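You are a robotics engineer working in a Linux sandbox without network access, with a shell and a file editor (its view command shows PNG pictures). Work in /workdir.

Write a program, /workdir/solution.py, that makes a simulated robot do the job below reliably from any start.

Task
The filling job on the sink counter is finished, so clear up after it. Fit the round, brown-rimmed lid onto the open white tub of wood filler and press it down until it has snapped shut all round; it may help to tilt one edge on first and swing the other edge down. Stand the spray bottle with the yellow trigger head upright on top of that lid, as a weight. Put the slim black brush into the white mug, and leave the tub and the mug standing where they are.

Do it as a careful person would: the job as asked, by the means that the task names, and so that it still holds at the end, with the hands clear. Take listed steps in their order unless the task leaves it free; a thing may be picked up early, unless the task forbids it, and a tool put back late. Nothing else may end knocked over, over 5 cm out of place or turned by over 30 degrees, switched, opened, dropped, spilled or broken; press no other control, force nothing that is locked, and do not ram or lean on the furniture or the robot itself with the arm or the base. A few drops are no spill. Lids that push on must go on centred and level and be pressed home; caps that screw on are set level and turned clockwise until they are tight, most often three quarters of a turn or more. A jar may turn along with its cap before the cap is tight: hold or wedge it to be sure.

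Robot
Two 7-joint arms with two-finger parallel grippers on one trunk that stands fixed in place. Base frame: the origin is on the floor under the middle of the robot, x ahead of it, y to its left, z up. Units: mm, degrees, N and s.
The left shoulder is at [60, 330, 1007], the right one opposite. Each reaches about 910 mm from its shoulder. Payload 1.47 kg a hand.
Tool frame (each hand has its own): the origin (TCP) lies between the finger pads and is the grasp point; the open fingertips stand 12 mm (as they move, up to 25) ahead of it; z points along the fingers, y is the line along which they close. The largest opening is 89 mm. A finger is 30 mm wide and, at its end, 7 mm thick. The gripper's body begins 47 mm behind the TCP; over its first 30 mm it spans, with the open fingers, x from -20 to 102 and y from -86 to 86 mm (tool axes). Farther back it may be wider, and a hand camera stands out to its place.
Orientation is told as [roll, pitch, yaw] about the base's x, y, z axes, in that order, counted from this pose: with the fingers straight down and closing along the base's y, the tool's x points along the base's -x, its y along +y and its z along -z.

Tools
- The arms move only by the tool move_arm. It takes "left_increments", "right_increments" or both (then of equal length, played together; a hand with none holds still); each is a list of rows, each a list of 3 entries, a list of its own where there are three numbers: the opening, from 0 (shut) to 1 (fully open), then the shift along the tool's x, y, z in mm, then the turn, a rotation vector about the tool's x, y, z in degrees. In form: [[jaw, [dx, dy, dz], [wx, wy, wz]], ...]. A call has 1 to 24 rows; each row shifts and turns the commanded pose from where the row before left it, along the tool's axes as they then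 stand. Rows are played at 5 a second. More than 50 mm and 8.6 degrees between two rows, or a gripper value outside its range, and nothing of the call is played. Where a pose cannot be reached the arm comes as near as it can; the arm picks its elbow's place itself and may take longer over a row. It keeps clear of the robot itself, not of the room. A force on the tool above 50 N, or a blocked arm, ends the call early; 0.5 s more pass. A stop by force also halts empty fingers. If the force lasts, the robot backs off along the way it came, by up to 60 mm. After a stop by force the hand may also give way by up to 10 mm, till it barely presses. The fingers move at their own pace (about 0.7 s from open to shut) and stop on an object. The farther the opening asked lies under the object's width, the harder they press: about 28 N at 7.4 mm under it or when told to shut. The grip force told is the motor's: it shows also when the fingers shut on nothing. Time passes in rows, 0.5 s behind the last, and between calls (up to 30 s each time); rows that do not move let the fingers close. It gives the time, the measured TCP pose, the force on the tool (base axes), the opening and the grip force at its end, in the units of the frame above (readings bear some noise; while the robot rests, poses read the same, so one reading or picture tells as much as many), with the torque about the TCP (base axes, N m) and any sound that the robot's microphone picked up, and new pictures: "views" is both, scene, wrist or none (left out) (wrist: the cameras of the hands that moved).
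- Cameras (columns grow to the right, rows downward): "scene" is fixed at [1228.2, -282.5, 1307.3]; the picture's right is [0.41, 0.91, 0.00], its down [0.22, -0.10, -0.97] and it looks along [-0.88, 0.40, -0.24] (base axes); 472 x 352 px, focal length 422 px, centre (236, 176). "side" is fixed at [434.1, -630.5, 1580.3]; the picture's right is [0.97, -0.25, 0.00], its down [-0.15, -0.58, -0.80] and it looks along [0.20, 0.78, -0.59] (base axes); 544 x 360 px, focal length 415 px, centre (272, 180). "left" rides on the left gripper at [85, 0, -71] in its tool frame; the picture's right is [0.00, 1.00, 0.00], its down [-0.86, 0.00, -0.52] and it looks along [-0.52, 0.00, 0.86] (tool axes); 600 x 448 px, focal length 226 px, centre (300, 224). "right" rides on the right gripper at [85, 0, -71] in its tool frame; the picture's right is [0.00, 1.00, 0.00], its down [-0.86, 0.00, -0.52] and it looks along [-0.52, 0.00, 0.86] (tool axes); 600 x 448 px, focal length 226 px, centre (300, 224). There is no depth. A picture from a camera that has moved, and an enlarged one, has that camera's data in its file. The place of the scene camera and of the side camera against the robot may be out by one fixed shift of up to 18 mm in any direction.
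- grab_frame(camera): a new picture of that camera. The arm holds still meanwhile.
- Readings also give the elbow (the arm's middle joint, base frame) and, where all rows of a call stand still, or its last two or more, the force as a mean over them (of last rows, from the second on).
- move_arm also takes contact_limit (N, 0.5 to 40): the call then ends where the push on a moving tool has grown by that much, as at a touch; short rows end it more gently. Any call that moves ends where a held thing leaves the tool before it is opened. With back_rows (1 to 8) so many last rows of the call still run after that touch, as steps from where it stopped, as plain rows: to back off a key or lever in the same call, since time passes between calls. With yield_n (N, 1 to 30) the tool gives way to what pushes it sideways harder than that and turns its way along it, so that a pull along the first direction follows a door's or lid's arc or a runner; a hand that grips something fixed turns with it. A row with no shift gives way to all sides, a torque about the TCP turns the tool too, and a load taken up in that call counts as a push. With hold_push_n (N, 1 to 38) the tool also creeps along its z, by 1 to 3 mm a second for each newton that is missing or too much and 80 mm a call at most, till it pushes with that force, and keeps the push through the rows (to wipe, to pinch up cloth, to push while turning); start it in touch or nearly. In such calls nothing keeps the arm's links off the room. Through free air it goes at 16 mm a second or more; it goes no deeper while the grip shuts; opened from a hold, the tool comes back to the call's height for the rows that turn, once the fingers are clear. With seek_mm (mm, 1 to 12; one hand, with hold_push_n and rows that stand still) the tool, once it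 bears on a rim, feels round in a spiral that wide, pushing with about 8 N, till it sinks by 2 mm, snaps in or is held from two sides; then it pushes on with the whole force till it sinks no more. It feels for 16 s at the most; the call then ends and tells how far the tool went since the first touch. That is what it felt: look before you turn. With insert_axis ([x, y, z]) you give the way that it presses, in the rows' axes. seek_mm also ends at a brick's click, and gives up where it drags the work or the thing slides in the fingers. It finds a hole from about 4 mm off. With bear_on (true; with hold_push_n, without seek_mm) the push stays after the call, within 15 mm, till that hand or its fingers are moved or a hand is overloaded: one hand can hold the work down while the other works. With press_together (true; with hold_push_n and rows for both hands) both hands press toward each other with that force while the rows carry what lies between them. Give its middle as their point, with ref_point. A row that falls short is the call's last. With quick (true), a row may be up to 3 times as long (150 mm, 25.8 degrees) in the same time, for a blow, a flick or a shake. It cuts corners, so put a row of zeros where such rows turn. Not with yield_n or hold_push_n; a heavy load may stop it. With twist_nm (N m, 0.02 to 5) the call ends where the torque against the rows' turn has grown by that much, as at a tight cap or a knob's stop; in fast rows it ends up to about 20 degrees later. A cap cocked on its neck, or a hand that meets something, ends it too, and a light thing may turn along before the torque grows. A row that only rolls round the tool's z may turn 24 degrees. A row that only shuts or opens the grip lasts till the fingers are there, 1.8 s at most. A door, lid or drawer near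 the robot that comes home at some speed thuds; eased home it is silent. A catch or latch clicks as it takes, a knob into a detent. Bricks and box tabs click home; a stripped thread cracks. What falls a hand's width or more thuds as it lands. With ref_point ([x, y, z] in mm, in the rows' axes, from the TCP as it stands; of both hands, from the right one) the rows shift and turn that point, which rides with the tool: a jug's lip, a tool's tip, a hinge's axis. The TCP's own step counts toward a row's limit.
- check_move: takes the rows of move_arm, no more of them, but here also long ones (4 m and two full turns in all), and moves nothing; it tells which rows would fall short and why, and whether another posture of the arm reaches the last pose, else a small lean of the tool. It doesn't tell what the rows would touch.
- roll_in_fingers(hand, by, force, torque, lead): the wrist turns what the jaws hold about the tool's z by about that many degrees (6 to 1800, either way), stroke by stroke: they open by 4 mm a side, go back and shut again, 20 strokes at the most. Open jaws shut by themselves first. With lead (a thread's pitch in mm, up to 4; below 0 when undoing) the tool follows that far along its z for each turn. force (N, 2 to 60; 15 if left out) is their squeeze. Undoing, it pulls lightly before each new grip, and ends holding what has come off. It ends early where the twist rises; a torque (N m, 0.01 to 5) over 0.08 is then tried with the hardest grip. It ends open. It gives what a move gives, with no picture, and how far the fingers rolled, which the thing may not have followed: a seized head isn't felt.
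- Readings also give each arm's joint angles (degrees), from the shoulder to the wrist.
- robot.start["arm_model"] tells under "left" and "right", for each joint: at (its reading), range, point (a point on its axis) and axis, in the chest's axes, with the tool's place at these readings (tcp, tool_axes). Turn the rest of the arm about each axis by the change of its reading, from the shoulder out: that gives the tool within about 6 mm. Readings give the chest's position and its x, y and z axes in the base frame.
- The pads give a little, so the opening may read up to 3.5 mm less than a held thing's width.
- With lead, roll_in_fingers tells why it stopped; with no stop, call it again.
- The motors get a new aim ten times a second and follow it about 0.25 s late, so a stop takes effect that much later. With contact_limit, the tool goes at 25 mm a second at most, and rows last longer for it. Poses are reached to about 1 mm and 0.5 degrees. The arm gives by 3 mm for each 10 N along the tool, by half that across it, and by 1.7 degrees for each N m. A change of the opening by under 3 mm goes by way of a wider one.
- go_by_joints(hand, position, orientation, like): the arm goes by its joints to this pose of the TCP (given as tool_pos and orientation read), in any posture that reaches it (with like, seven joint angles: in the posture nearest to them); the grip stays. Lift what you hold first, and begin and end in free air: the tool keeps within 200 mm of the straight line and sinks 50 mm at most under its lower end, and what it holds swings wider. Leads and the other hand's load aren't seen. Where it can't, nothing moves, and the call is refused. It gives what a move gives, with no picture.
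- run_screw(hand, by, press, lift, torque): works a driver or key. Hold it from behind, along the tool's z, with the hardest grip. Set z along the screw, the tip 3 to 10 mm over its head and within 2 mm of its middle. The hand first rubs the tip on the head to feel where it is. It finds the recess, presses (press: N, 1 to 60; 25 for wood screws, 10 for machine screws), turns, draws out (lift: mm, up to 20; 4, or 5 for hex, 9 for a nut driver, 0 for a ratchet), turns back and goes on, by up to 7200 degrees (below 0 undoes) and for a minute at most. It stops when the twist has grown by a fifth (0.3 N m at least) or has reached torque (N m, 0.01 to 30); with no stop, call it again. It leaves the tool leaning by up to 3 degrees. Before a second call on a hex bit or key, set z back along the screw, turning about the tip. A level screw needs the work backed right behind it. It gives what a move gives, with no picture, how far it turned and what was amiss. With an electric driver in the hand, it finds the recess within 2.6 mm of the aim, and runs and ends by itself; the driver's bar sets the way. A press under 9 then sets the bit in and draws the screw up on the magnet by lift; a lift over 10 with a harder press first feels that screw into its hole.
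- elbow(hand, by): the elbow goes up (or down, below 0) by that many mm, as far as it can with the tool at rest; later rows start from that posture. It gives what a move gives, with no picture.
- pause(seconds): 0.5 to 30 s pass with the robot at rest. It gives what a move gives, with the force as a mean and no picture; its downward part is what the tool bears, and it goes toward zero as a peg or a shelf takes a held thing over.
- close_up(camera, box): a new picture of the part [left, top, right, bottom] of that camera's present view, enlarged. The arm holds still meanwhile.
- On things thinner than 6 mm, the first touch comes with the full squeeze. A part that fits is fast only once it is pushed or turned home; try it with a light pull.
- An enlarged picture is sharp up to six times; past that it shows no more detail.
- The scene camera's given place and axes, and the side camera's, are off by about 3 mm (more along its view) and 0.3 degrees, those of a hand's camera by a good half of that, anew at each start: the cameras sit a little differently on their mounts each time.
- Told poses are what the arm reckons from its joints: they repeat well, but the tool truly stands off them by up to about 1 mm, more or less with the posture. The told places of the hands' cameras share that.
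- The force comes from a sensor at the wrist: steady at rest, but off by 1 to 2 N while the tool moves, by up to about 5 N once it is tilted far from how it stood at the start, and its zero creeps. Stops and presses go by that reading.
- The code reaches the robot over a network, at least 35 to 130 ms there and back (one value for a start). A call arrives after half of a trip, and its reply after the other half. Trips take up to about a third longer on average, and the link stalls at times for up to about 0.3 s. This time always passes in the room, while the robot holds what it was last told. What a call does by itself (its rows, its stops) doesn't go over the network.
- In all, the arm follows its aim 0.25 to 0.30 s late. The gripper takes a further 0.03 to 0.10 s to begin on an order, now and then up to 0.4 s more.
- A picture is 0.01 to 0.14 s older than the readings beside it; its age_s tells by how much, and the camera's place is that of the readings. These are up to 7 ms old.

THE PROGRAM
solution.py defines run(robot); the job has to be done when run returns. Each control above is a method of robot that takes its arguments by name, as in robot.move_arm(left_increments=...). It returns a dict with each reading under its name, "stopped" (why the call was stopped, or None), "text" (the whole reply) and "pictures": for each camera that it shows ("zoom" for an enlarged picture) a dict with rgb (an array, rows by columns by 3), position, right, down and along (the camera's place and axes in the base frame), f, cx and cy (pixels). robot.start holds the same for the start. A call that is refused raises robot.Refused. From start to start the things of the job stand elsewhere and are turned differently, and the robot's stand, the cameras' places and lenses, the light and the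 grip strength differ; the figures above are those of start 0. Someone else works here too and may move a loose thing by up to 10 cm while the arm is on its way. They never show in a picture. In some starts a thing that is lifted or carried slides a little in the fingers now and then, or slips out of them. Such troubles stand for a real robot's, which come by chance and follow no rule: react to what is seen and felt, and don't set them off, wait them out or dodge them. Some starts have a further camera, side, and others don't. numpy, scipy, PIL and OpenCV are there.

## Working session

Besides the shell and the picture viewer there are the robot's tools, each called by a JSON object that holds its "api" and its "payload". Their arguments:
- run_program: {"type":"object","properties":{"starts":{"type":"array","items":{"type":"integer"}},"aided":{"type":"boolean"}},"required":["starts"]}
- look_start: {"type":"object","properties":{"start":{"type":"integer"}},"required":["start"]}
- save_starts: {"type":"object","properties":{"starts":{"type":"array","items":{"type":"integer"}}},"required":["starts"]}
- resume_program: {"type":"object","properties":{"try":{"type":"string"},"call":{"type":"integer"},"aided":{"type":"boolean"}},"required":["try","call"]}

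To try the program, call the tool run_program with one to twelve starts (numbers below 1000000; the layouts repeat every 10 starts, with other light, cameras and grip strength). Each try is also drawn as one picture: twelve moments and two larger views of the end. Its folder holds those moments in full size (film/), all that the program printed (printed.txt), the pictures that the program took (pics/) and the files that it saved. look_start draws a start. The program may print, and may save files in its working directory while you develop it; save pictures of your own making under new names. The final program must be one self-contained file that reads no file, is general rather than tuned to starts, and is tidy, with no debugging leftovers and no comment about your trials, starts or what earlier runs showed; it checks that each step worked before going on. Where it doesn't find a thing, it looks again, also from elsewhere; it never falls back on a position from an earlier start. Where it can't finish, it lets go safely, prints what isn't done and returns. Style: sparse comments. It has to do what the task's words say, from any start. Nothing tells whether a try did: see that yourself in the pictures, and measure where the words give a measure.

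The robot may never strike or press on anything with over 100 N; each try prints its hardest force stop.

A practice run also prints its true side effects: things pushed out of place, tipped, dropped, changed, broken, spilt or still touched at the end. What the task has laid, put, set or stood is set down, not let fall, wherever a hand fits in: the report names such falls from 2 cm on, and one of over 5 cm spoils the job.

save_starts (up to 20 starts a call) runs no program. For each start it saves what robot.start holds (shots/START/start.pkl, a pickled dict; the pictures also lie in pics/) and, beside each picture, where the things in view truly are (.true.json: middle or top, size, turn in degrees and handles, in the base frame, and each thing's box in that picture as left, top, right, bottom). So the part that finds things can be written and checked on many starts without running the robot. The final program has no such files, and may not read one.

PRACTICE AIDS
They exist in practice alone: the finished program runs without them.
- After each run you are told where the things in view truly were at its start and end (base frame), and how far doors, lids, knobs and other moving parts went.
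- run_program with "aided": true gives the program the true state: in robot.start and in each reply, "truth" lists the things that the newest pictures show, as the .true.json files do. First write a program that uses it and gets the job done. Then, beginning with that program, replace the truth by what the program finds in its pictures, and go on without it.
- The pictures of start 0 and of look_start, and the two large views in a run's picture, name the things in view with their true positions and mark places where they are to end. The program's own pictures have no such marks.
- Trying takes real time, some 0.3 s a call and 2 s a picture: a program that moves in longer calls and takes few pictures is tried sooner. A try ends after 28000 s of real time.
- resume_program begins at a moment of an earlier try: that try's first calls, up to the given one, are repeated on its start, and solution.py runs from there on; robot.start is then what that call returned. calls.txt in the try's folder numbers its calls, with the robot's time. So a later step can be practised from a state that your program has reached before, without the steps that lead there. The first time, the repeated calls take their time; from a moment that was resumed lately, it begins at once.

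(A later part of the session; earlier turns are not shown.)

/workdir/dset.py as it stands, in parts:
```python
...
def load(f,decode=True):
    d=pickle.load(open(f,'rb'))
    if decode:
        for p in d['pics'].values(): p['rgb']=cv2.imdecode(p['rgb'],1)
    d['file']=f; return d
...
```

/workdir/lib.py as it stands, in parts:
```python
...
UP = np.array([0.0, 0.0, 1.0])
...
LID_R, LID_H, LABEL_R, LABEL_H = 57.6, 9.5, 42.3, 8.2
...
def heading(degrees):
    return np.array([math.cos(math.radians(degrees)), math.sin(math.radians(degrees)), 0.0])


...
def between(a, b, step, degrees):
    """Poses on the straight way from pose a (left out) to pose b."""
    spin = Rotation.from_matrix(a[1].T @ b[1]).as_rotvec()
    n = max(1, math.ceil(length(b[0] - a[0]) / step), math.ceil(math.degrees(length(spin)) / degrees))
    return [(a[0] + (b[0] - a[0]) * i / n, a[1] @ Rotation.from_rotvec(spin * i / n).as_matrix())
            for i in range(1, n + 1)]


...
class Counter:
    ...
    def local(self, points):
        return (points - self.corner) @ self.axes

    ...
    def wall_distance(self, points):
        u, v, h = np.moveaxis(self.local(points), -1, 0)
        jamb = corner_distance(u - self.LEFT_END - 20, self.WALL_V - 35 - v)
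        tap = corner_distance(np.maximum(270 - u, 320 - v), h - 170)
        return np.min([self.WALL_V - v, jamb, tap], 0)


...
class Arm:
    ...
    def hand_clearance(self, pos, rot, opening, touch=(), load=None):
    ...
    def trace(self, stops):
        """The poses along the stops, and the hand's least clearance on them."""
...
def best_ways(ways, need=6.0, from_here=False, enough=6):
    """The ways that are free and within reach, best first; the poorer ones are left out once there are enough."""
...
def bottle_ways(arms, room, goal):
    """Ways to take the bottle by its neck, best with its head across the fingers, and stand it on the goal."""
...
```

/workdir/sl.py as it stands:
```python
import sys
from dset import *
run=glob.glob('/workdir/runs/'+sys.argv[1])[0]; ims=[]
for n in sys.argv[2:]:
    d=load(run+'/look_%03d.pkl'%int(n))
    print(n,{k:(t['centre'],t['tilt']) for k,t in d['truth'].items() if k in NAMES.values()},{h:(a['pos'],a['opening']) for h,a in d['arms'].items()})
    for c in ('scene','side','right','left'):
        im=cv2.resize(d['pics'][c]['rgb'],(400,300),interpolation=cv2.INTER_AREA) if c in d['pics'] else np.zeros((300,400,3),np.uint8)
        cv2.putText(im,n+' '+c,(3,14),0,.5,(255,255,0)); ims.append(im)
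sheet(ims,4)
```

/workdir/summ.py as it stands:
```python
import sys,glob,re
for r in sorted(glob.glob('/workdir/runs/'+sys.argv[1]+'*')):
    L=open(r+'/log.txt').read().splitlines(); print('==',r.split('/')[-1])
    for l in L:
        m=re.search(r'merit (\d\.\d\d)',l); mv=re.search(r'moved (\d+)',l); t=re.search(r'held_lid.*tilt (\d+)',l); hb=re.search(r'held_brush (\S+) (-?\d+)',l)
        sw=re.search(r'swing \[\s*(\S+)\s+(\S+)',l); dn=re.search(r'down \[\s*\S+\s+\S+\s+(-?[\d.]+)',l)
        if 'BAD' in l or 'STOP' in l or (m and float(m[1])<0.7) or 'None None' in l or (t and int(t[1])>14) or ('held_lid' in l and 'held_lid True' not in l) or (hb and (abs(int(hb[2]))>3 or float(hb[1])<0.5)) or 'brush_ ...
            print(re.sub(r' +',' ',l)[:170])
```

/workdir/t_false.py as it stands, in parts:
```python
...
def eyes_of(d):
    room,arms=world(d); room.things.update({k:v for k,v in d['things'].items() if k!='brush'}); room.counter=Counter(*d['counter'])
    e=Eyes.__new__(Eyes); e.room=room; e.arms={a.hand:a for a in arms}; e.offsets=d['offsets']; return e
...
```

{"api": "run_program", "payload": {"starts": [120,121,122,123,124,125,126,127,128,129], "aided": true}}

```text
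start 120: the program ran to its end; ended at 383 s after 299 calls; force stops 0; side effects: none; picture: runs/072_start120/film.png
truly, at the start (base frame, mm): wood filler tub middle [685.0, -110.0, 990.0], turned 163.0 degrees; spray bottle of green cleaner middle [663.0, 207.0, 1064.0], turned -45.0 degrees; lid middle [581.0, -213.0, 950.0], turned -45.0 degrees; black detail brush middle [638.0, 60.0, 949.0], turned -123.0 degrees; enamel mug middle [768.0, 24.0, 985.0], turned -45.0 degrees; spray trigger middle [642.0, 228.0, 1196.0], turned to -0.0 degrees (shut 0.0, open 18.0); spray head middle [657.0, 213.0, 1100.0], turned -45.0 degrees
truly, at the end (base frame, mm): wood filler tub middle [683.0, -108.0, 990.0], turned 163.0 degrees; spray bottle of green cleaner middle [684.0, -108.0, 1157.0], turned -59.0 degrees; lid middle [683.0, -108.0, 1033.0], turned -45.0 degrees; black detail brush middle [772.0, 22.0, 1001.0], turned -41.0 degrees; enamel mug middle [768.0, 24.0, 985.0], turned -45.0 degrees; spray trigger middle [669.0, -83.0, 1289.0], turned to -0.0 degrees (shut 0.0, open 18.0); spray head middle [680.0, -101.0, 1193.0], turned -59.0 degrees
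truly, parts that move: spray trigger turns from 0 (shut) to 18 (open) degrees: -0 at the start, -0 to -0 on the way, -0 at the end; swing spout turns from -35 (shut) to 70 (open) degrees: 0 at the start, 0 to 0 on the way, 0 at the end; hot tap turns from 0 (shut) to 85 (open) degrees: 0 at the start, 0 to 0 on the way, 0 at the end; cold tap turns from 0 (shut) to 85 (open) degrees: 0 at the start, 0 to 0 on the way, 0 at the end
NO SIDE
end 382s 299 calls

start 121: the program ran to its end; ended at 610 s after 645 calls; force stops 0; side effects: none; picture: runs/072_start121/film.png
truly, at the start (base frame, mm): wood filler tub middle [685.0, -174.0, 990.0], turned -143.0 degrees; spray bottle of green cleaner middle [617.0, 182.0, 1064.0], turned -45.0 degrees; lid middle [535.0, -238.0, 950.0], turned -45.0 degrees; black detail brush middle [571.0, -26.0, 949.0], turned 65.0 degrees; enamel mug middle [723.0, -1.0, 985.0], turned -45.0 degrees; spray trigger middle [597.0, 202.0, 1196.0], turned to -0.0 degrees (shut 0.0, open 18.0); spray head middle [612.0, 187.0, 1100.0], turned -45.0 degrees
truly, at the end (base frame, mm): wood filler tub middle [685.0, -173.0, 990.0], turned -143.0 degrees; spray bottle of green cleaner middle [685.0, -173.0, 1157.0], turned -91.0 degrees; lid middle [685.0, -173.0, 1033.0], turned -46.0 degrees; black detail brush middle [686.0, 15.0, 1016.0], turned 14.0 degrees; enamel mug middle [724.0, 0.0, 985.0], turned -45.0 degrees; spray head middle [686.0, -166.0, 1193.0], turned -91.0 degrees; spray trigger middle [686.0, -144.0, 1289.0], turned to -0.0 degrees (shut 0.0, open 18.0)
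truly, parts that move: spray trigger turns from 0 (shut) to 18 (open) degrees: -0 at the start, -0 to -0 on the way, -0 at the end; swing spout turns from -35 (shut) to 70 (open) degrees: 0 at the start, 0 to 0 on the way, 0 at the end; hot tap turns from 0 (shut) to 85 (open) degrees: 0 at the start, 0 to 0 on the way, 0 at the end; cold tap turns from 0 (shut) to 85 (open) degrees: 0 at the start, 0 to 0 on the way, 0 at the end
267s #230 the bottle has slid in the fingers
339s #312 the bottle has slid in the fingers
416s #408 the bottle has slid in the fingers
544s #556 the brush did not come between the fingers
end 609s 645 calls

start 122: the program ran to its end; ended at 367 s after 343 calls; force stops 0; side effects: none; picture: runs/072_start122/film.png
truly, at the start (base frame, mm): wood filler tub middle [664.0, -128.0, 990.0], turned 20.0 degrees; spray bottle of green cleaner middle [611.0, 188.0, 1064.0], turned -45.0 degrees; lid middle [529.0, -232.0, 950.0], turned -45.0 degrees; black detail brush middle [567.0, 45.0, 949.0], turned 87.0 degrees; enamel mug middle [716.0, 5.0, 985.0], turned -45.0 degrees; spray trigger middle [590.0, 209.0, 1196.0], turned to -0.0 degrees (shut 0.0, open 18.0); spray head middle [606.0, 193.0, 1100.0], turned -45.0 degrees
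truly, at the end (base frame, mm): wood filler tub middle [664.0, -127.0, 990.0], turned 21.0 degrees; spray bottle of green cleaner middle [665.0, -127.0, 1157.0], turned -49.0 degrees; lid middle [664.0, -127.0, 1033.0], turned -46.0 degrees; black detail brush middle [734.0, 7.0, 1013.0], turned 147.0 degrees; enamel mug middle [716.0, 5.0, 985.0], turned -45.0 degrees; spray trigger middle [646.0, -105.0, 1289.0], turned to -0.0 degrees (shut 0.0, open 18.0); spray head middle [660.0, -121.0, 1193.0], turned -49.0 degrees
truly, parts that move: spray trigger turns from 0 (shut) to 18 (open) degrees: -0 at the start, -0 to -0 on the way, -0 at the end; swing spout turns from -35 (shut) to 70 (open) degrees: 0 at the start, 0 to 0 on the way, 0 at the end; hot tap turns from 0 (shut) to 85 (open) degrees: 0 at the start, 0 to 0 on the way, 0 at the end; cold tap turns from 0 (shut) to 85 (open) degrees: 0 at the start, 0 to 0 on the way, 0 at the end
end 366s 343 calls

start 123: the program ran to its end; ended at 406 s after 379 calls; force stops 0; side effects: none; picture: runs/072_start123/film.png
truly, at the start (base frame, mm): wood filler tub middle [624.0, -172.0, 990.0], turned 120.0 degrees; spray bottle of green cleaner middle [572.0, 175.0, 1064.0], turned -45.0 degrees; lid middle [490.0, -245.0, 950.0], turned -45.0 degrees; black detail brush middle [549.0, 35.0, 949.0], turned -92.0 degrees; enamel mug middle [740.0, -36.0, 985.0], turned 87.0 degrees; spray trigger middle [552.0, 195.0, 1196.0], turned to -0.0 degrees (shut 0.0, open 18.0); spray head middle [567.0, 180.0, 1100.0], turned -45.0 degrees
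truly, at the end (base frame, mm): wood filler tub middle [624.0, -165.0, 990.0], turned 119.0 degrees; spray bottle of green cleaner middle [630.0, -169.0, 1157.0], turned -93.0 degrees; lid middle [624.0, -165.0, 1033.0], turned -44.0 degrees; black detail brush middle [763.0, -37.0, 1012.0], turned -153.0 degrees; enamel mug middle [740.0, -36.0, 985.0], turned 87.0 degrees; spray head middle [631.0, -161.0, 1193.0], turned -93.0 degrees; spray trigger middle [632.0, -140.0, 1289.0], turned to -0.0 degrees (shut 0.0, open 18.0)
truly, parts that move: spray trigger turns from 0 (shut) to 18 (open) degrees: -0 at the start, -0 to -0 on the way, -0 at the end; swing spout turns from -35 (shut) to 70 (open) degrees: 0 at the start, 0 to 0 on the way, 0 at the end; hot tap turns from 0 (shut) to 85 (open) degrees: 0 at the start, 0 to 0 on the way, 0 at the end; cold tap turns from 0 (shut) to 85 (open) degrees: 0 at the start, 0 to 0 on the way, 0 at the end
end 404s 379 calls

start 124: the program ran to its end; ended at 430 s after 518 calls; force stops 0; side effects: none; picture: runs/072_start124/film.png
truly, at the start (base frame, mm): wood filler tub middle [420.0, -569.0, 990.0], turned -90.0 degrees; spray bottle of green cleaner middle [615.0, -320.0, 1064.0], turned -90.0 degrees; lid middle [260.0, -559.0, 950.0], turned -90.0 degrees; black detail brush middle [438.0, -374.0, 949.0], turned 101.0 degrees; enamel mug middle [560.0, -524.0, 985.0], turned -90.0 degrees; spray trigger middle [615.0, -291.0, 1196.0], turned to -0.0 degrees (shut 0.0, open 18.0); spray head middle [615.0, -312.0, 1100.0], turned -90.0 degrees
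truly, at the end (base frame, mm): wood filler tub middle [420.0, -569.0, 990.0], turned -90.0 degrees; spray bottle of green cleaner middle [615.0, -320.0, 1064.0], turned -90.0 degrees; lid middle [420.0, -569.0, 1033.0], turned -115.0 degrees; black detail brush middle [559.0, -528.0, 1005.0], turned 55.0 degrees; enamel mug middle [561.0, -524.0, 985.0], turned -90.0 degrees; spray head middle [615.0, -312.0, 1100.0], turned -90.0 degrees; spray trigger middle [615.0, -291.0, 1196.0], turned to -0.0 degrees (shut 0.0, open 18.0)
truly, parts that move: spray trigger turns from 0 (shut) to 18 (open) degrees: -0 at the start, -0 to -0 on the way, -0 at the end; swing spout turns from -35 (shut) to 70 (open) degrees: 0 at the start, 0 to 0 on the way, 0 at the end; hot tap turns from 0 (shut) to 85 (open) degrees: 0 at the start, 0 to 0 on the way, 0 at the end; cold tap turns from 0 (shut) to 85 (open) degrees: 0 at the start, 0 to 0 on the way, 0 at the end
NO SIDE
266s #191 no free way to the bottle
266s #227 no free way to the bottle
266s #263 no free way to the bottle
266s #299 no free way to the bottle
266s #335 no free way to the bottle
266s #371 no free way to the bottle
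266s #407 no free way to the bottle
266s #443 no free way to the bottle
429s #518 Not done: standing the bottle on the lid.
end 429s 518 calls

start 125: the program ran to its end; ended at 358 s after 343 calls; force stops 0; side effects: none; picture: runs/072_start125/film.png
truly, at the start (base frame, mm): wood filler tub middle [662.0, -139.0, 990.0], turned -45.0 degrees; spray bottle of green cleaner middle [624.0, 175.0, 1064.0], turned -45.0 degrees; lid middle [542.0, -245.0, 950.0], turned -45.0 degrees; black detail brush middle [548.0, 50.0, 949.0], turned -175.0 degrees; enamel mug middle [768.0, -23.0, 985.0], turned 89.0 degrees; spray trigger middle [604.0, 195.0, 1196.0], turned to -0.0 degrees (shut 0.0, open 18.0); spray head middle [619.0, 180.0, 1100.0], turned -45.0 degrees
truly, at the end (base frame, mm): wood filler tub middle [661.0, -138.0, 990.0], turned -45.0 degrees; spray bottle of green cleaner middle [660.0, -134.0, 1157.0], turned -45.0 degrees; lid middle [661.0, -138.0, 1033.0], turned -43.0 degrees; black detail brush middle [796.0, -44.0, 1012.0], turned 147.0 degrees; enamel mug middle [768.0, -23.0, 985.0], turned 89.0 degrees; spray trigger middle [640.0, -114.0, 1289.0], turned to -0.0 degrees (shut 0.0, open 18.0); spray head middle [655.0, -129.0, 1193.0], turned -45.0 degrees
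truly, parts that move: spray trigger turns from 0 (shut) to 18 (open) degrees: -0 at the start, -0 to -0 on the way, -0 at the end; swing spout turns from -35 (shut) to 70 (open) degrees: 0 at the start, 0 to 0 on the way, 0 at the end; hot tap turns from 0 (shut) to 85 (open) degrees: 0 at the start, 0 to 0 on the way, 0 at the end; cold tap turns from 0 (shut) to 85 (open) degrees: 0 at the start, 0 to 0 on the way, 0 at the end
end 353s 343 calls

start 126: the program ran to its end; ended at 418 s after 374 calls; force stops 0; side effects: none; picture: runs/072_start126/film.png
truly, at the start (base frame, mm): wood filler tub middle [654.0, -139.0, 990.0], turned -31.0 degrees; spray bottle of green cleaner middle [630.0, 169.0, 1064.0], turned -45.0 degrees; lid middle [546.0, -249.0, 950.0], turned -45.0 degrees; black detail brush middle [584.0, -13.0, 949.0], turned 62.0 degrees; enamel mug middle [771.0, -32.0, 985.0], turned 100.0 degrees; spray trigger middle [610.0, 189.0, 1196.0], turned to -0.0 degrees (shut 0.0, open 18.0); spray head middle [625.0, 174.0, 1100.0], turned -45.0 degrees
truly, at the end (base frame, mm): wood filler tub middle [653.0, -139.0, 990.0], turned -31.0 degrees; spray bottle of green cleaner middle [654.0, -138.0, 1157.0], turned -44.0 degrees; lid middle [653.0, -139.0, 1033.0], turned -46.0 degrees; black detail brush middle [778.0, -36.0, 1011.0], turned 11.0 degrees; enamel mug middle [799.0, -6.0, 985.0], turned 97.0 degrees; spray trigger middle [633.0, -118.0, 1289.0], turned to -0.0 degrees (shut 0.0, open 18.0); spray head middle [648.0, -133.0, 1193.0], turned -44.0 degrees
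truly, parts that move: spray trigger turns from 0 (shut) to 18 (open) degrees: -0 at the start, -0 to -0 on the way, -0 at the end; swing spout turns from -35 (shut) to 70 (open) degrees: 0 at the start, 0 to 0 on the way, 0 at the end; hot tap turns from 0 (shut) to 85 (open) degrees: 0 at the start, 0 to 0 on the way, 0 at the end; cold tap turns from 0 (shut) to 85 (open) degrees: 0 at the start, 0 to 0 on the way, 0 at the end
NO SIDE
316s #259 the brush slipped out of the fingers
end 416s 374 calls

start 127: the program ran to its end; ended at 404 s after 364 calls; force stops 0; side effects: none; picture: runs/072_start127/film.png
truly, at the start (base frame, mm): wood filler tub middle [714.0, -143.0, 990.0], turned 45.0 degrees; spray bottle of green cleaner middle [695.0, 175.0, 1064.0], turned -45.0 degrees; lid middle [613.0, -245.0, 950.0], turned -45.0 degrees; black detail brush middle [658.0, -60.0, 949.0], turned 51.0 degrees; enamel mug middle [774.0, 28.0, 985.0], turned -42.0 degrees; spray trigger middle [675.0, 195.0, 1196.0], turned to -0.0 degrees (shut 0.0, open 18.0); spray head middle [690.0, 180.0, 1100.0], turned -45.0 degrees
truly, at the end (base frame, mm): wood filler tub middle [711.0, -141.0, 990.0], turned 44.0 degrees; spray bottle of green cleaner middle [711.0, -139.0, 1157.0], turned -42.0 degrees; lid middle [711.0, -141.0, 1033.0], turned -47.0 degrees; black detail brush middle [735.0, 35.0, 1013.0], turned 21.0 degrees; enamel mug middle [775.0, 28.0, 985.0], turned -42.0 degrees; spray trigger middle [689.0, -120.0, 1289.0], turned to -0.0 degrees (shut 0.0, open 18.0); spray head middle [705.0, -134.0, 1193.0], turned -42.0 degrees
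truly, parts that move: spray trigger turns from 0 (shut) to 18 (open) degrees: -0 at the start, -0 to -0 on the way, -0 at the end; swing spout turns from -35 (shut) to 70 (open) degrees: 0 at the start, 0 to 0 on the way, 0 at the end; hot tap turns from 0 (shut) to 85 (open) degrees: 0 at the start, 0 to 0 on the way, 0 at the end; cold tap turns from 0 (shut) to 85 (open) degrees: 0 at the start, 0 to 0 on the way, 0 at the end
end 402s 364 calls

start 128: the program ran to its end; ended at 374 s after 377 calls; force stops 0; side effects: none; picture: runs/072_start128/film.png
truly, at the start (base frame, mm): wood filler tub middle [628.0, -175.0, 990.0], turned -45.0 degrees; spray bottle of green cleaner middle [590.0, 138.0, 1064.0], turned -45.0 degrees; lid middle [508.0, -281.0, 950.0], turned -45.0 degrees; black detail brush middle [563.0, -109.0, 949.0], turned 43.0 degrees; enamel mug middle [695.0, -45.0, 985.0], turned -45.0 degrees; spray trigger middle [570.0, 158.0, 1196.0], turned to -0.0 degrees (shut 0.0, open 18.0); spray head middle [585.0, 143.0, 1100.0], turned -45.0 degrees
truly, at the end (base frame, mm): wood filler tub middle [629.0, -175.0, 990.0], turned -45.0 degrees; spray bottle of green cleaner middle [628.0, -175.0, 1157.0], turned -47.0 degrees; lid middle [629.0, -175.0, 1033.0], turned -47.0 degrees; black detail brush middle [691.0, -20.0, 1004.0], turned -121.0 degrees; enamel mug middle [695.0, -45.0, 985.0], turned -45.0 degrees; spray trigger middle [608.0, -154.0, 1289.0], turned to -0.0 degrees (shut 0.0, open 18.0); spray head middle [623.0, -169.0, 1193.0], turned -47.0 degrees
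truly, parts that move: spray trigger turns from 0 (shut) to 18 (open) degrees: -0 at the start, -0 to -0 on the way, -0 at the end; swing spout turns from -35 (shut) to 70 (open) degrees: 0 at the start, 0 to 0 on the way, 0 at the end; hot tap turns from 0 (shut) to 85 (open) degrees: 0 at the start, 0 to 0 on the way, 0 at the end; cold tap turns from 0 (shut) to 85 (open) degrees: 0 at the start, 0 to 0 on the way, 0 at the end
310s #289 the brush did not come between the fingers
end 373s 377 calls

start 129: the program ran to its end; ended at 406 s after 345 calls; force stops 0; side effects: none; picture: runs/072_start129/film.png
truly, at the start (base frame, mm): wood filler tub middle [625.0, -143.0, 990.0], turned 166.0 degrees; spray bottle of green cleaner middle [578.0, 180.0, 1064.0], turned -45.0 degrees; lid middle [496.0, -240.0, 950.0], turned -45.0 degrees; black detail brush middle [570.0, 19.0, 949.0], turned 65.0 degrees; enamel mug middle [728.0, 3.0, 985.0], turned 118.0 degrees; spray trigger middle [557.0, 201.0, 1196.0], turned to -0.0 degrees (shut 0.0, open 18.0); spray head middle [572.0, 186.0, 1100.0], turned -45.0 degrees
truly, at the end (base frame, mm): wood filler tub middle [620.0, -138.0, 990.0], turned 166.0 degrees; spray bottle of green cleaner middle [623.0, -136.0, 1157.0], turned -72.0 degrees; lid middle [620.0, -138.0, 1033.0], turned -43.0 degrees; black detail brush middle [748.0, -2.0, 1004.0], turned -153.0 degrees; enamel mug middle [728.0, 3.0, 985.0], turned 118.0 degrees; spray head middle [620.0, -129.0, 1193.0], turned -72.0 degrees; spray trigger middle [614.0, -108.0, 1289.0], turned to -0.0 degrees (shut 0.0, open 18.0)
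truly, parts that move: spray trigger turns from 0 (shut) to 18 (open) degrees: -0 at the start, -0 to -0 on the way, -0 at the end; swing spout turns from -35 (shut) to 70 (open) degrees: 0 at the start, 0 to 0 on the way, 0 at the end; hot tap turns from 0 (shut) to 85 (open) degrees: 0 at the start, 0 to 0 on the way, 0 at the end; cold tap turns from 0 (shut) to 85 (open) degrees: 0 at the start, 0 to 0 on the way, 0 at the end
NO SIDE
end 405s 345 calls
```

```bash
cd /workdir; python summ.py 072 | cut -c1-170 | head -90; grep -n "L2[0-9] \|L3[0-3] \|counter\|handle" runs/072_start124/log.txt | head -40 | cut -c1-170; cat t_plan.py; cat devworld.py
```

```text
== 072_start120
>> NO SIDE
>> 288s #211 swing [-10.8 -4. 0. ] True 50.0
>> 290s #213 swing [-13.2 -2.6 0. ] True 50.0
>> 293s #215 swing [-18.5 -3.5 0. ] True 50.0
 304s #225 L28 lid 16 [ 684.7 -105.7 1027.7] moved 1 merit 0.69 sc50/74 ri71/100 le0/6 err [ 1.7 2.3 -0.6] 0.2s
== 072_start121
>> 267s #230 the bottle has slid in the fingers
>> 328s #304 swing [-12.2 7. 0. ] True 44.8
>> 330s #306 swing [-15.7 3.7 0. ] True 44.8
>> 334s #308 swing [-3.5 13.2 0. ] True 44.8
>> 336s #310 swing [ 9. 16.1 0. ] True 44.8
>> 339s #312 swing [10.9 13.9 0. ] True 44.5
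>> 339s #312 the bottle has slid in the fingers
 368s #332 L37 tub 16 [ 684.8 -172.5 945.1] moved 0 merit 0.54 sc14/30 ri35/43 le31/44 si17/31 err [-0.2 0.5 0.1] 0.1s
 368s #336 L38 tub 130 [ 685.5 -173.2 945.1] moved 1 merit 0.41 sc12/31 ri33/44 le33/46 si9/50 err [ 0.5 -0.2 0.1] 0.3s
 368s #340 L39 tub 16 [ 683.3 -172.4 945.1] moved 2 merit 0.56 sc30/33 ri35/43 le31/44 si6/50 err [-1.7 0.6 0.1] 0.3s
>> 414s #406 swing [-22.4 -1.8 0. ] True 48.6
>> 416s #408 swing [-30.9 2.7 0. ] True 48.6
>> 416s #408 the bottle has slid in the fingers
 446s #427 L51 tub 16 [ 685.4 -173.1 945.1] moved 1 merit 0.44 sc32/35 ri10/41 le31/44 si14/32 err [ 0.4 -0.1 0.1] 0.1s
 446s #431 L52 tub 130 [ 685.7 -174.4 945.1] moved 2 merit 0.36 sc28/36 ri11/43 le33/46 si15/53 err [ 0.7 -1.4 0.1] 0.2s
 446s #435 L53 tub 16 [ 684. -172.8 945.1] moved 2 merit 0.56 sc32/35 ri32/41 le31/44 si8/51 err [-1. 0.2 0.1] 0.1s
>> 481s #491 swing [-9.8 -3.5 0. ] True 48.3
>> 483s #493 swing [12.3 2.6 0. ] True 48.3
>> 488s #497 swing [17.1 -2.1 0. ] True 48.3
>> 492s #499 swing [22.9 -4.8 0. ] True 48.3
 530s #547 L70 brush 16 [566.8 -29.1 949.8] moved 6 merit 0.08 sc15/43 ri19/61 le24/100 si18/38 err [-26.6 69.1 -0.2] yaw -77 0.8s
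>> 544s #556 the brush did not come between the fingers
== 072_start122
== 072_start123
>> 314s #269 swing [ 9.8 -2.9 0. ] True 46.7
>> 328s #283 down [ 0.8 -0.1 9.5]
== 072_start124
>> NO SIDE
 49s #27 L3 bottle 16 [ 623.3 -327.7 945.1] moved 10 merit 0.47 ri0/0 le76/100 err [ 8.3 -7.7 0.1] BAD 0.1s
 49s #30 L4 bottle 130 [ 623.2 -327.5 945.1] moved 10 merit 0.47 sc0/0 ri0/0 le76/100 err [ 8.2 -7.5 0.1] BAD 1.2s
 49s #32 L5 bottle 16 [ 623.1 -327.6 945.1] moved 0 merit 0.42 ri0/0 le72/100 err [ 8.1 -7.6 0.1] BAD 0.1s
 179s #110 L22 held_lid False [ 0.3 -0.2 61.8 2.1 420.4 -569.4] sc26/75,70/100 ri35/58,74/88 le14/24,30/36 rel err [-0.4 2.7 -0.4] true rel [ 0. -3. 101.] tilt 11
 266s #182 L29 bottle 16 [ 623.4 -327.8 944.9] moved 0 merit 0.44 sc0/0 ri0/0 le73/100 err [ 8.4 -7.8 -0.1] BAD 0.2s
 266s #185 L30 bottle 130 [ 623. -327.6 944.9] moved 0 merit 0.38 sc0/0 ri0/0 le68/100 err [ 8. -7.6 -0.1] BAD 1.1s
 266s #188 L31 bottle 16 [ 623.3 -327.8 944.9] moved 0 merit 0.46 sc0/0 ri0/0 le75/100 err [ 8.3 -7.8 -0.1] BAD 0.1s
>> 266s #191 no free way to the bottle
 266s #194 L33 tub 16 [ 421.3 -567.8 944.9] moved 1 merit 0.51 sc42/54 ri11/37 le40/52 err [ 1.3 1.2 -0.1] 0.1s
 266s #197 L34 tub 130 [ 420.2 -568.2 944.9] moved 0 merit 0.59 sc42/54 ri19/35 le40/52 err [ 0.2 0.8 -0.1] 0.2s
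 266s #200 L35 tub 16 [ 421.3 -567.8 944.9] moved 1 merit 0.50 sc42/54 ri9/35 le40/52 err [ 1.3 1.2 -0.1] 0.1s
 266s #206 L37 bottle 16 [ 623.2 -327.6 944.9] moved 0 merit 0.46 sc0/0 ri0/0 le75/100 err [ 8.2 -7.6 -0.1] BAD 0.1s
 266s #209 L38 bottle 130 [ 623.2 -327.7 944.9] moved 0 merit 0.41 sc0/0 ri0/0 le71/100 err [ 8.2 -7.7 -0.1] BAD 1.3s
 266s #212 L39 bottle 16 [ 623.2 -327.6 944.9] moved 0 merit 0.47 sc0/0 ri0/0 le77/100 err [ 8.2 -7.6 -0.1] BAD 0.1s
 266s #218 L41 bottle 16 [ 623.3 -327.7 944.9] moved 0 merit 0.44 sc0/0 ri0/0 le73/100 err [ 8.3 -7.7 -0.1] BAD 0.2s
 266s #221 L42 bottle 130 [ 622.9 -327.7 944.9] moved 0 merit 0.45 sc0/0 ri0/0 le75/100 err [ 7.9 -7.7 -0.1] BAD 1.5s
 266s #224 L43 bottle 16 [ 623.3 -327.6 944.9] moved 0 merit 0.46 sc0/0 ri0/0 le76/100 err [ 8.3 -7.6 -0.1] BAD 0.2s
>> 266s #227 no free way to the bottle
 266s #230 L45 tub 16 [ 420.2 -568.1 944.9] moved 0 merit 0.53 sc42/54 ri12/35 le40/52 err [ 0.2 0.9 -0.1] 0.1s
 266s #233 L46 tub 130 [ 420.2 -568.2 944.9] moved 0 merit 0.60 sc42/54 ri19/35 le40/52 err [ 0.2 0.8 -0.1] 0.2s
 266s #236 L47 tub 16 [ 420.6 -568. 944.9] moved 0 merit 0.54 sc42/54 ri14/35 le40/52 err [ 0.6 1. -0.1] 0.1s
 266s #242 L49 bottle 16 [ 623.3 -327.7 944.9] moved 0 merit 0.44 sc0/0 ri0/0 le74/100 err [ 8.3 -7.7 -0.1] BAD 0.2s
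 266s #245 L50 bottle 130 [ 623.1 -327.6 944.9] moved 0 merit 0.41 sc0/0 ri0/0 le70/100 err [ 8.1 -7.6 -0.1] BAD 1.5s
 266s #248 L51 bottle 16 [ 623.2 -327.8 944.9] moved 0 merit 0.47 sc0/0 ri0/0 le77/100 err [ 8.2 -7.8 -0.1] BAD 0.2s
 266s #254 L53 bottle 16 [ 623.1 -327.7 944.9] moved 0 merit 0.46 sc0/0 ri0/0 le75/100 err [ 8.1 -7.7 -0.1] BAD 0.2s
 266s #257 L54 bottle 130 [ 623.1 -327.7 944.9] moved 0 merit 0.46 sc0/0 ri0/0 le75/100 err [ 8.1 -7.7 -0.1] BAD 1.2s
 266s #260 L55 bottle 16 [ 623.1 -327.6 944.9] moved 0 merit 0.43 sc0/0 ri0/0 le73/100 err [ 8.1 -7.6 -0.1] BAD 0.2s
>> 266s #263 no free way to the bottle
 266s #266 L57 tub 16 [ 421.4 -567.9 944.9] moved 1 merit 0.50 sc42/54 ri8/37 le40/52 err [ 1.4 1.1 -0.1] 0.2s
 266s #269 L58 tub 130 [ 420.2 -568.2 944.9] moved 0 merit 0.59 sc42/54 ri19/35 le40/52 err [ 0.2 0.8 -0.1] 0.3s
 266s #272 L59 tub 16 [ 421.4 -567.9 944.9] moved 1 merit 0.50 sc42/54 ri8/37 le40/52 err [ 1.4 1.1 -0.1] 0.1s
 266s #278 L61 bottle 16 [ 623.1 -327.6 944.9] moved 0 merit 0.45 sc0/0 ri0/0 le74/100 err [ 8.1 -7.6 -0.1] BAD 0.1s
 266s #281 L62 bottle 130 [ 623. -327.6 944.9] moved 0 merit 0.41 sc0/0 ri0/0 le70/100 err [ 8. -7.6 -0.1] BAD 0.8s
 266s #284 L63 bottle 16 [ 623. -327.6 944.9] moved 0 merit 0.45 sc0/0 ri0/0 le75/100 err [ 8. -7.6 -0.1] BAD 0.1s
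 266s #290 L65 bottle 16 [ 623.2 -327.6 944.9] moved 0 merit 0.45 sc0/0 ri0/0 le74/100 err [ 8.2 -7.6 -0.1] BAD 0.1s
 266s #293 L66 bottle 130 [ 623.1 -327.6 944.9] moved 0 merit 0.46 sc0/0 ri0/0 le75/100 err [ 8.1 -7.6 -0.1] BAD 0.9s
 266s #296 L67 bottle 16 [ 623.4 -327.8 944.9] moved 0 merit 0.44 sc0/0 ri0/0 le73/100 err [ 8.4 -7.8 -0.1] BAD 0.1s
>> 266s #299 no free way to the bottle
 266s #302 L69 tub 16 [ 421.3 -567.8 944.9] moved 1 merit 0.50 sc42/54 ri9/37 le40/52 err [ 1.3 1.2 -0.1] 0.1s
 266s #305 L70 tub 130 [ 420.2 -568.2 944.9] moved 0 merit 0.58 sc40/52 ri19/35 le40/52 err [ 0.2 0.8 -0.1] 0.1s
 266s #308 L71 tub 16 [ 420.5 -568. 944.9] moved 0 merit 0.54 sc42/54 ri14/35 le40/52 err [ 0.5 1. -0.1] 0.1s
 266s #314 L73 bottle 16 [ 623.2 -327.6 944.9] moved 0 merit 0.46 sc0/0 ri0/0 le75/100 err [ 8.2 -7.6 -0.1] BAD 0.1s
 266s #317 L74 bottle 130 [ 623. -327.6 944.9] moved 1 merit 0.43 sc0/0 ri0/0 le73/100 err [ 8. -7.6 -0.1] BAD 0.9s
 266s #320 L75 bottle 16 [ 623.2 -327.7 944.9] moved 0 merit 0.43 sc0/0 ri0/0 le73/100 err [ 8.2 -7.7 -0.1] BAD 0.1s
 266s #326 L77 bottle 16 [ 623.3 -327.8 944.9] moved 0 merit 0.49 sc0/0 ri0/0 le78/100 err [ 8.3 -7.8 -0.1] BAD 0.1s
 266s #329 L78 bottle 130 [ 623.2 -327.7 944.9] moved 0 merit 0.43 sc0/0 ri0/0 le73/100 err [ 8.2 -7.7 -0.1] BAD 0.8s
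 266s #332 L79 bottle 16 [ 623.4 -327.7 944.9] moved 0 merit 0.43 sc0/0 ri0/0 le72/100 err [ 8.4 -7.7 -0.1] BAD 0.1s
>> 266s #335 no free way to the bottle
 266s #338 L81 tub 16 [ 421.3 -567.8 944.9] moved 1 merit 0.50 sc42/54 ri9/35 le40/52 err [ 1.3 1.2 -0.1] 0.1s
 266s #341 L82 tub 130 [ 420.2 -568.1 944.9] moved 0 merit 0.59 sc41/52 ri19/35 le40/52 err [ 0.2 0.9 -0.1] 0.1s
 266s #344 L83 tub 16 [ 421.3 -567.8 944.9] moved 1 merit 0.51 sc42/54 ri11/37 le40/52 err [ 1.3 1.2 -0.1] 0.1s
 266s #350 L85 bottle 16 [ 623.3 -327.6 944.9] moved 0 merit 0.44 sc0/0 ri0/0 le73/100 err [ 8.3 -7.6 -0.1] BAD 0.1s
 266s #353 L86 bottle 130 [ 623.1 -327.7 944.9] moved 0 merit 0.41 sc0/0 ri0/0 le70/100 err [ 8.1 -7.7 -0.1] BAD 0.8s
 266s #356 L87 bottle 16 [ 623. -327.6 944.9] moved 0 merit 0.43 sc0/0 ri0/0 le73/100 err [ 8. -7.6 -0.1] BAD 0.1s
 266s #362 L89 bottle 16 [ 623.2 -327.6 944.9] moved 0 merit 0.44 sc0/0 ri0/0 le73/100 err [ 8.2 -7.6 -0.1] BAD 0.1s
7:counter [  56.8 -563.   945.1] -90.2
13:  handle -90 -90.0
20:counter [  57.  -562.7  944.9] -90.2
28:  166s #99 L20 held_lid True [   0.4   -0.8   63.1    2.8  420.2 -568.6] sc32/75,87/100 ri43/60,66/66 le0/0,79/88 rel err [ 0.2 -0.6 -0.8] true rel [ -1.  -1. 208.] ti
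29:  169s #103 L21 held_lid True [  -0.    -1.1   62.8    2.8  420.2 -569. ] sc24/75,87/100 ri49/60,85/96 le0/0,30/36 rel err [ 0.2  0.4 -0.6] true rel [  0.  -1. 142.] t
30:  179s #110 L22 held_lid False [   0.3   -0.2   61.8    2.1  420.4 -569.4] sc26/75,70/100 ri35/58,74/88 le14/24,30/36 rel err [-0.4  2.7 -0.4] true rel [  0.  -3. 101.
31:  184s #115 L23 tub 16 [ 420.1 -568.7  944.9] moved 0 merit 1.56 sc85/100 ri66/66 le79/88 err [ 0.1  0.3 -0.1] 0.1s
32:  185s #119 L24 held_lid True [   0.3   -0.9   62.7    2.9  420.1 -568.4] sc33/75,85/100 ri46/60,66/66 le0/0,79/88 rel err [-0.4  0.2 -0.2] true rel [  0.  -3. 207.] t
33:  188s #123 L25 held_lid True [   1.3   -0.9   62.7    2.9  420.6 -569. ] sc25/75,85/100 ri48/60,83/96 le0/0,30/36 rel err [-1.9  0.3 -0.9] true rel [  0.  -2. 142.] t
34:  198s #130 L26 held_lid True [   0.5   -0.6   61.7    3.2  420.5 -569.1] sc27/75,69/100 ri42/60,77/90 le8/16,30/36 rel err [-0.4  2.2 -0.8] true rel [  1.  -2. 102.] 
35:  210s #141 L27 lid 16 [ 419.6 -567.1 1027.4] moved 2 merit 0.82 sc0/25 ri51/87 le90/100 err [-0.4  1.9 -1.9] 0.3s
39:  266s #179 L28 lid 16 [ 420.1 -567.9 1027.4] moved 1 merit 1.34 sc44/74 ri81/100 le89/100 err [ 0.1  1.1 -0.9] 0.1s
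40:  266s #182 L29 bottle 16 [ 623.4 -327.8  944.9] moved 0 merit 0.44 sc0/0 ri0/0 le73/100 err [ 8.4 -7.8 -0.1] BAD 0.2s
41:  266s #185 L30 bottle 130 [ 623.  -327.6  944.9] moved 0 merit 0.38 sc0/0 ri0/0 le68/100 err [ 8.  -7.6 -0.1] BAD 1.1s
42:  266s #188 L31 bottle 16 [ 623.3 -327.8  944.9] moved 0 merit 0.46 sc0/0 ri0/0 le75/100 err [ 8.3 -7.8 -0.1] BAD 0.1s
43:  266s #191 L32 mug 16 [ 560.4 -508.3  944.9] moved 0 merit 1.71 sc72/78 ri86/100 le95/100 err [ 0.4  0.7 -0.1] 0.1s
45:  266s #194 L33 tub 16 [ 421.3 -567.8  944.9] moved 1 merit 0.51 sc42/54 ri11/37 le40/52 err [ 1.3  1.2 -0.1] 0.1s
from devworld import *
import pickle,json,sys,time,lib
np.set_printoptions(precision=0,suppress=True)
def setup(s):
    S=pickle.load(open('/workdir/shots/%d/start.pkl'%s,'rb')); T={}
    for c in S['pictures']: T.update({t['name']:t for t in json.load(open('/workdir/shots/%d/pics/000_%s.true.json'%(s,c)))['things']})
    r=Fake(S); r.Refused=KeyError
    room,_=make(r,T); job=Job(r); job.room.counter=room.counter; job.things.update(room.things); job.room.brush_axis=room.brush_axis
    job.room.handle=heading(T[NAMES['mug']]['yaw'])
    middle=at(np.mean(list(job.things.values()),0),985)
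    for a in job.arms: put(a,best_ways(watch_ways(a,middle),25)[0].posture)
    return job
def put(a,q):
    a.posture=q; p,R=a.chain.forward(q[None])[:2]; a.pos,a.rot=p[0],R[0]; a.aim=(p[0],R[0])
RAD={'lid':58,'tub':56,'mug':47,'bottle':44,'brush':12}
def shuffle(job,name,rng,far=100):
    room=job.room; old=room.things[name]
    for _ in range(500):
        p=old+heading(rng.uniform(0,360))*rng.uniform(40,far); ax=heading(rng.uniform(0,360))
        pts=p+(np.linspace(-72,72,7)[:,None]*ax if name=='brush' else np.zeros((1,3)))
        if room.counter.margin(pts).min()<RAD[name]+3: continue
        if all((room.thing_distance(k,pts+UP*4).min() if k=='brush' else np.linalg.norm((pts-room.things[k])[:,:2],axis=1).min()-RAD[k])>RAD[name]+3 for k in room.things if k!=name and not(name=='tub' and k=='lid' and room.things['lid'][2]>1000)):
            room.things[name]=p
            if name=='brush': room.brush_axis=ax
            return True
def shut(job): job.things['lid']=job.things['tub']+UP*(SHUT_H-LID_H)
if __name__=='__main__':
  what=sys.argv[1]; n=int(sys.argv[2]); rng=np.random.default_rng(int(sys.argv[3]))
  for s in range(int(sys.argv[4]),int(sys.argv[5])):
    for k in range(n):
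        job=setup(s); t0=time.time(); moved=''
        if what=='brush':
            shut(job); job.things['bottle']=job.things['tub']+UP*SHUT_H
            if k: moved=('brush','brush','mug')[k%3]; shuffle(job,moved,rng)
            try:
                w=job.brush_way()
                if not w:
                    moved2=None
                    for pick in best_ways(brush_pick_ways(job.arms,job.room,ANY_GRIPS),5)[:10]:
                        ws=best_ways(brush_shift_ways(job.room,pick),5,enough=1)
                        if ws: moved2=ws[0].by; break
                    if moved2 is None: raise Failed('no shift %s %s'%(length((job.things['brush']-job.things['mug'])[:2]),job.room.counter.local(job.things['brush']+np.array([[-72],[72]])*job.room.brush_axis)[:,:2].ravel()))
                    print('   shift',moved2); job.things['brush']=job.things['brush']+moved2; w=job.brush_way()
                    if not w: raise Failed('after shift')
                out=(w.arm.hand,w.grip,len(w.stops),round(w.worth),round(angle_between(w.stops[1].pose[1],w.stops[-1].pose[1])))
            except Failed as e: out='FAIL %s'%e
        if what=='bottle':
            if k: moved=('bottle','bottle','tub')[k%3]; shuffle(job,moved,rng)
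            shut(job); w=best_ways(bottle_ways(job.arms,job.room,job.things['tub']+UP*SHUT_H),4)
            out=(w[0].arm.hand,len(w),round(w[0].worth),'head',round(azimuth(w[0].stops[1].pose[1][:,2])-job.room.counter.degrees)) if w else 'FAIL'
        if what in('lid','flip'):
            job.room.upturned=what=='flip'
            if k: moved=('lid','tub')[k%2]; shuffle(job,moved,rng)
            try:
                spot=job.pinch_spot(); f=UP*LID_H+job.room.counter.inward*10; a=best_ways(fingertip_ways(job.arms,[job.things['lid']+f,spot+f],['lid'])); d=length(spot-job.things['lid'])
                job.things['lid']=spot; w=best_ways(lid_ways(job.arms,job.room,spot),3); shut(job); m=job.things['lid']+UP*LID_H
                b=best_ways(fingertip_ways(job.arms,[m,*ring(m,44,4)],['lid','tub']))
                out=(round(d),[(x[0].arm.hand,round(x[0].worth)) if x else 'FAIL' for x in (a,w,b)],w and round(azimuth(w[0].stops[1].pose[1][:,2])-azimuth(job.room.counter.inward)),len(w))
            except Failed as e: out='FAIL %s'%e
        print(s,moved,moved and job.room.counter.local(job.things[moved])[:2],out,'%.0fs'%(time.time()-t0),flush=True)
from lib import *
CORN={0:(435,-319),1:(432,-385),2:(405,-359),3:(400,-355),4:(94,-535),5:(403,-356),6:(403,-354),7:(470,-357),8:(372,-390),9:(401,-356)}
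BOT={0:(662,207),1:(617,182),2:(611,188),3:(572,175),4:(615,-320),5:(624,175),6:(630,169),7:(695,175),8:(590,138),9:(578,181)}
NAMES={'lid':'lid','tub':'wood filler tub','mug':'enamel mug','bottle':'spray bottle of green cleaner','brush':'black detail brush'}
def set_truth(room,T):
    for k,n in NAMES.items():
        if n in T:
            room.things[k]=at(T[n]['centre'],T[n]['foot_top_z'][0])
            if k=='mug': room.things[k]-=heading(T[n]['yaw'])*15
            if k=='brush': room.brush_axis=heading(T[n]['yaw']); room.things[k][2]=950; room.things[k]+=np.cross(UP,room.brush_axis)*6.8-room.brush_axis*3.5
def make(robot,T):
    room=Room(); b=np.array(T[NAMES['bottle']]['centre'][:2])
    k=min(BOT,key=lambda k:length(b-BOT[k]))
    room.counter=Counter(at(CORN[k],945),-90.2 if k==4 else -45.2); set_truth(room,T)
    arms=[Arm(robot,room,h) for h in HANDS]; arms[0].other,arms[1].other=arms[1],arms[0]
    return room,arms
class Fake:
    def __init__(s,start): s.start=start
def park(arm):
    sg=1 if arm.hand=='left' else -1
    q,ok=arm.chain.solve(arm.posture[None],np.array([200,sg*480,1300.]),turn(UP,sg*30)@TOOL_DOWN,30)
    arm.posture=q[0]; p,R=arm.chain.forward(q)[:2]; arm.pos,arm.rot=p[0],R[0]; arm.aim=(p[0],R[0])
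import devlib
np.set_printoptions(precision=1,suppress=True)
def tr(reply): return {t['name']:t for t in reply['truth']}
def ring(c,r,n=12): return np.array([c+heading(a)*r for a in np.arange(0,360,360/n)])
def snap(robot,P,r,label,cams=('scene','side'),names=('lid','tub')):
    for c in cams:
        if c in robot.start['pictures']:
            pic=robot.start['pictures'][c]; u=devlib.proj(pic,P); H,W=pic['rgb'].shape[:2]; s=pic['f']*r/((np.asarray(P)-pic['position'])@pic['along'])
            sx=min(s*W/H,W/2); sy=sx*H/W
            cx=np.clip(u[0],sx,W-sx); cy=np.clip(u[1],sy,H-sy)
            rep=robot.close_up(camera=c,box=[int(cx-sx),int(cy-sy),int(cx+sx),int(cy+sy)])
    T=tr(rep)
    print(label,[(n,T[NAMES[n]]['centre'],T[NAMES[n]]['tilt'],T[NAMES[n]]['foot_top_z']) for n in names if NAMES[n] in T])
    return T
def extra(rep):
    return [l for l in rep['text'].split('\n') if not l.startswith(('left_','right_','clock','chest','left joints','right joints'))]
def rest(arm):
    sg=1 if arm.hand=='left' else -1
    begin([Way(arm,[Stop(np.array([x,sg*y,1300.]),turn(UP,sg*yaw)@TOOL_DOWN,arm.asked)]) for x in (200,280) for y in (330,420,500) for yaw in (0,30)],'rest',25)
def tip_ways(arms,points,lift=35,touch=('lid',)):
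    ways=[]
    for arm in arms:
        out=unit(at(points[0]-arm.chain.shoulder,0))
        for lean in (0,15,30):
            for yaw in range(-90,91,30):
                R=turn(np.cross(UP,out),-lean)@turn(UP,azimuth(out)+yaw)@TOOL_DOWN
                low=max(np.array([[x,y,24.8] for x in(-15,15) for y in (-7,7)])@-R[2]); off=-R[:,2]*24.8; off[2]=low
                st=[Stop(points[0]+off+UP*lift,R,0)]+[Stop(p+off,R,0,touch) for p in points]+[Stop(points[-1]+off+UP*lift,R,0,touch)]
                ways.append(Way(arm,st,lean*.3+abs(yaw)*.03,off=off))
    return ways
```

```bash
cd /workdir; python sl.py 072_start124 29 30; cat > t_bot.py <<'P'
from t_false import *
import lib
d=load('/workdir/runs/072_start124/look_031.pkl'); e=eyes_of(d); room=e.room; arms=list(e.arms.values()); room.handle=heading(-90); room.trigger=heading(90)
room.things['brush']=d['things']['brush']
for a in arms: a.asked=a.opening; a.aim=(a.pos,a.rot)
for foot in ([623.3,-327.8,944.9],[615,-320,944.9],[619,-324,944.9]):
    room.things['bottle']=np.array(foot); goal=room.things['lid']+UP*LID_H
    ways=bottle_ways(arms,room,goal); print(foot,room.counter.local(np.array(foot)),room.counter.wall_distance(np.array(foot)))
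    rows=[]
    for w in ways:
        cl=[w.arm.trace(w.stops[max(0,i-1):i+1] if i else w.stops[:1])[1] if i==0 else w.arm.hand_clearance(*(np.array(c) for c in zip(*between(w.stops[i-1].pose,w.stops[i].pose,30,10))),w.stops[i].opening,w.stops[i].touch,w.stops[i].load).min() for i in range(len(w.stops))]
        rows.append(cl)
    rows=np.array(rows); print(rows[np.argsort(-rows.min(1))[:3]].round(1)); print(len(best_ways(ways,4)))
P
OMP_NUM_THREADS=1 python t_bot.py
```

```text
29 {'wood filler tub': ([420.0, -569.0, 990.0], 0), 'spray bottle of green cleaner': ([615.0, -320.0, 1064.0], 0), 'lid': ([420.0, -569.0, 1033.0], 0), 'black detail brush': ([438.0, -374.0, 949.0], 1), 'enamel mug': ([560.0, -524.0, 985.0], 0)} {'right': (array([ 301.3, -407.7, 1326.5]), 88.8), 'left': (array([ 175.5,   96.9, 1373.1]), 88.8)}
30 {'wood filler tub': ([420.0, -569.0, 990.0], 0), 'spray bottle of green cleaner': ([615.0, -320.0, 1064.0], 0), 'lid': ([420.0, -569.0, 1033.0], 0), 'black detail brush': ([438.0, -374.0, 949.0], 1), 'enamel mug': ([560.0, -524.0, 985.0], 0)} {'right': (array([ 301.3, -407.7, 1326.5]), 88.8), 'left': (array([ 175.5,   96.9, 1373.1]), 88.8)}
[623.3, -327.8, 944.9] [-237.2  565.4    0. ] 12.636573676794569
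[[ 48.7   1.3  46.5   0.6   0.6  17.5  69.5  91.4]
 [ 48.7   5.4  49.4   0.6   0.6  17.8  66.8 139.9]
 [ 48.7   5.4  49.4   0.6   0.6  17.9  69.1 139.9]]
0
[615, -320, 944.9] [-244.9  557.     0. ] 20.96760235369004
[[ 48.7  13.1  54.7   9.    9.   25.   67.2 134.8]
 [ 48.7  13.1  54.7   9.    9.   25.3  68.1 139.9]
 [ 48.7  13.1  54.7   9.    9.   25.4  69.3 139.9]]
7
[619, -324, 944.9] [-240.9  561.     0. ] 16.951688174234278
[[ 48.7   9.4  52.    5.    5.   21.4  67.1 136.7]
 [ 48.7   9.4  52.    5.    5.   21.7  68.  139.9]
 [ 48.7   9.4  52.    5.    5.   21.7  69.2 139.9]]
7
```

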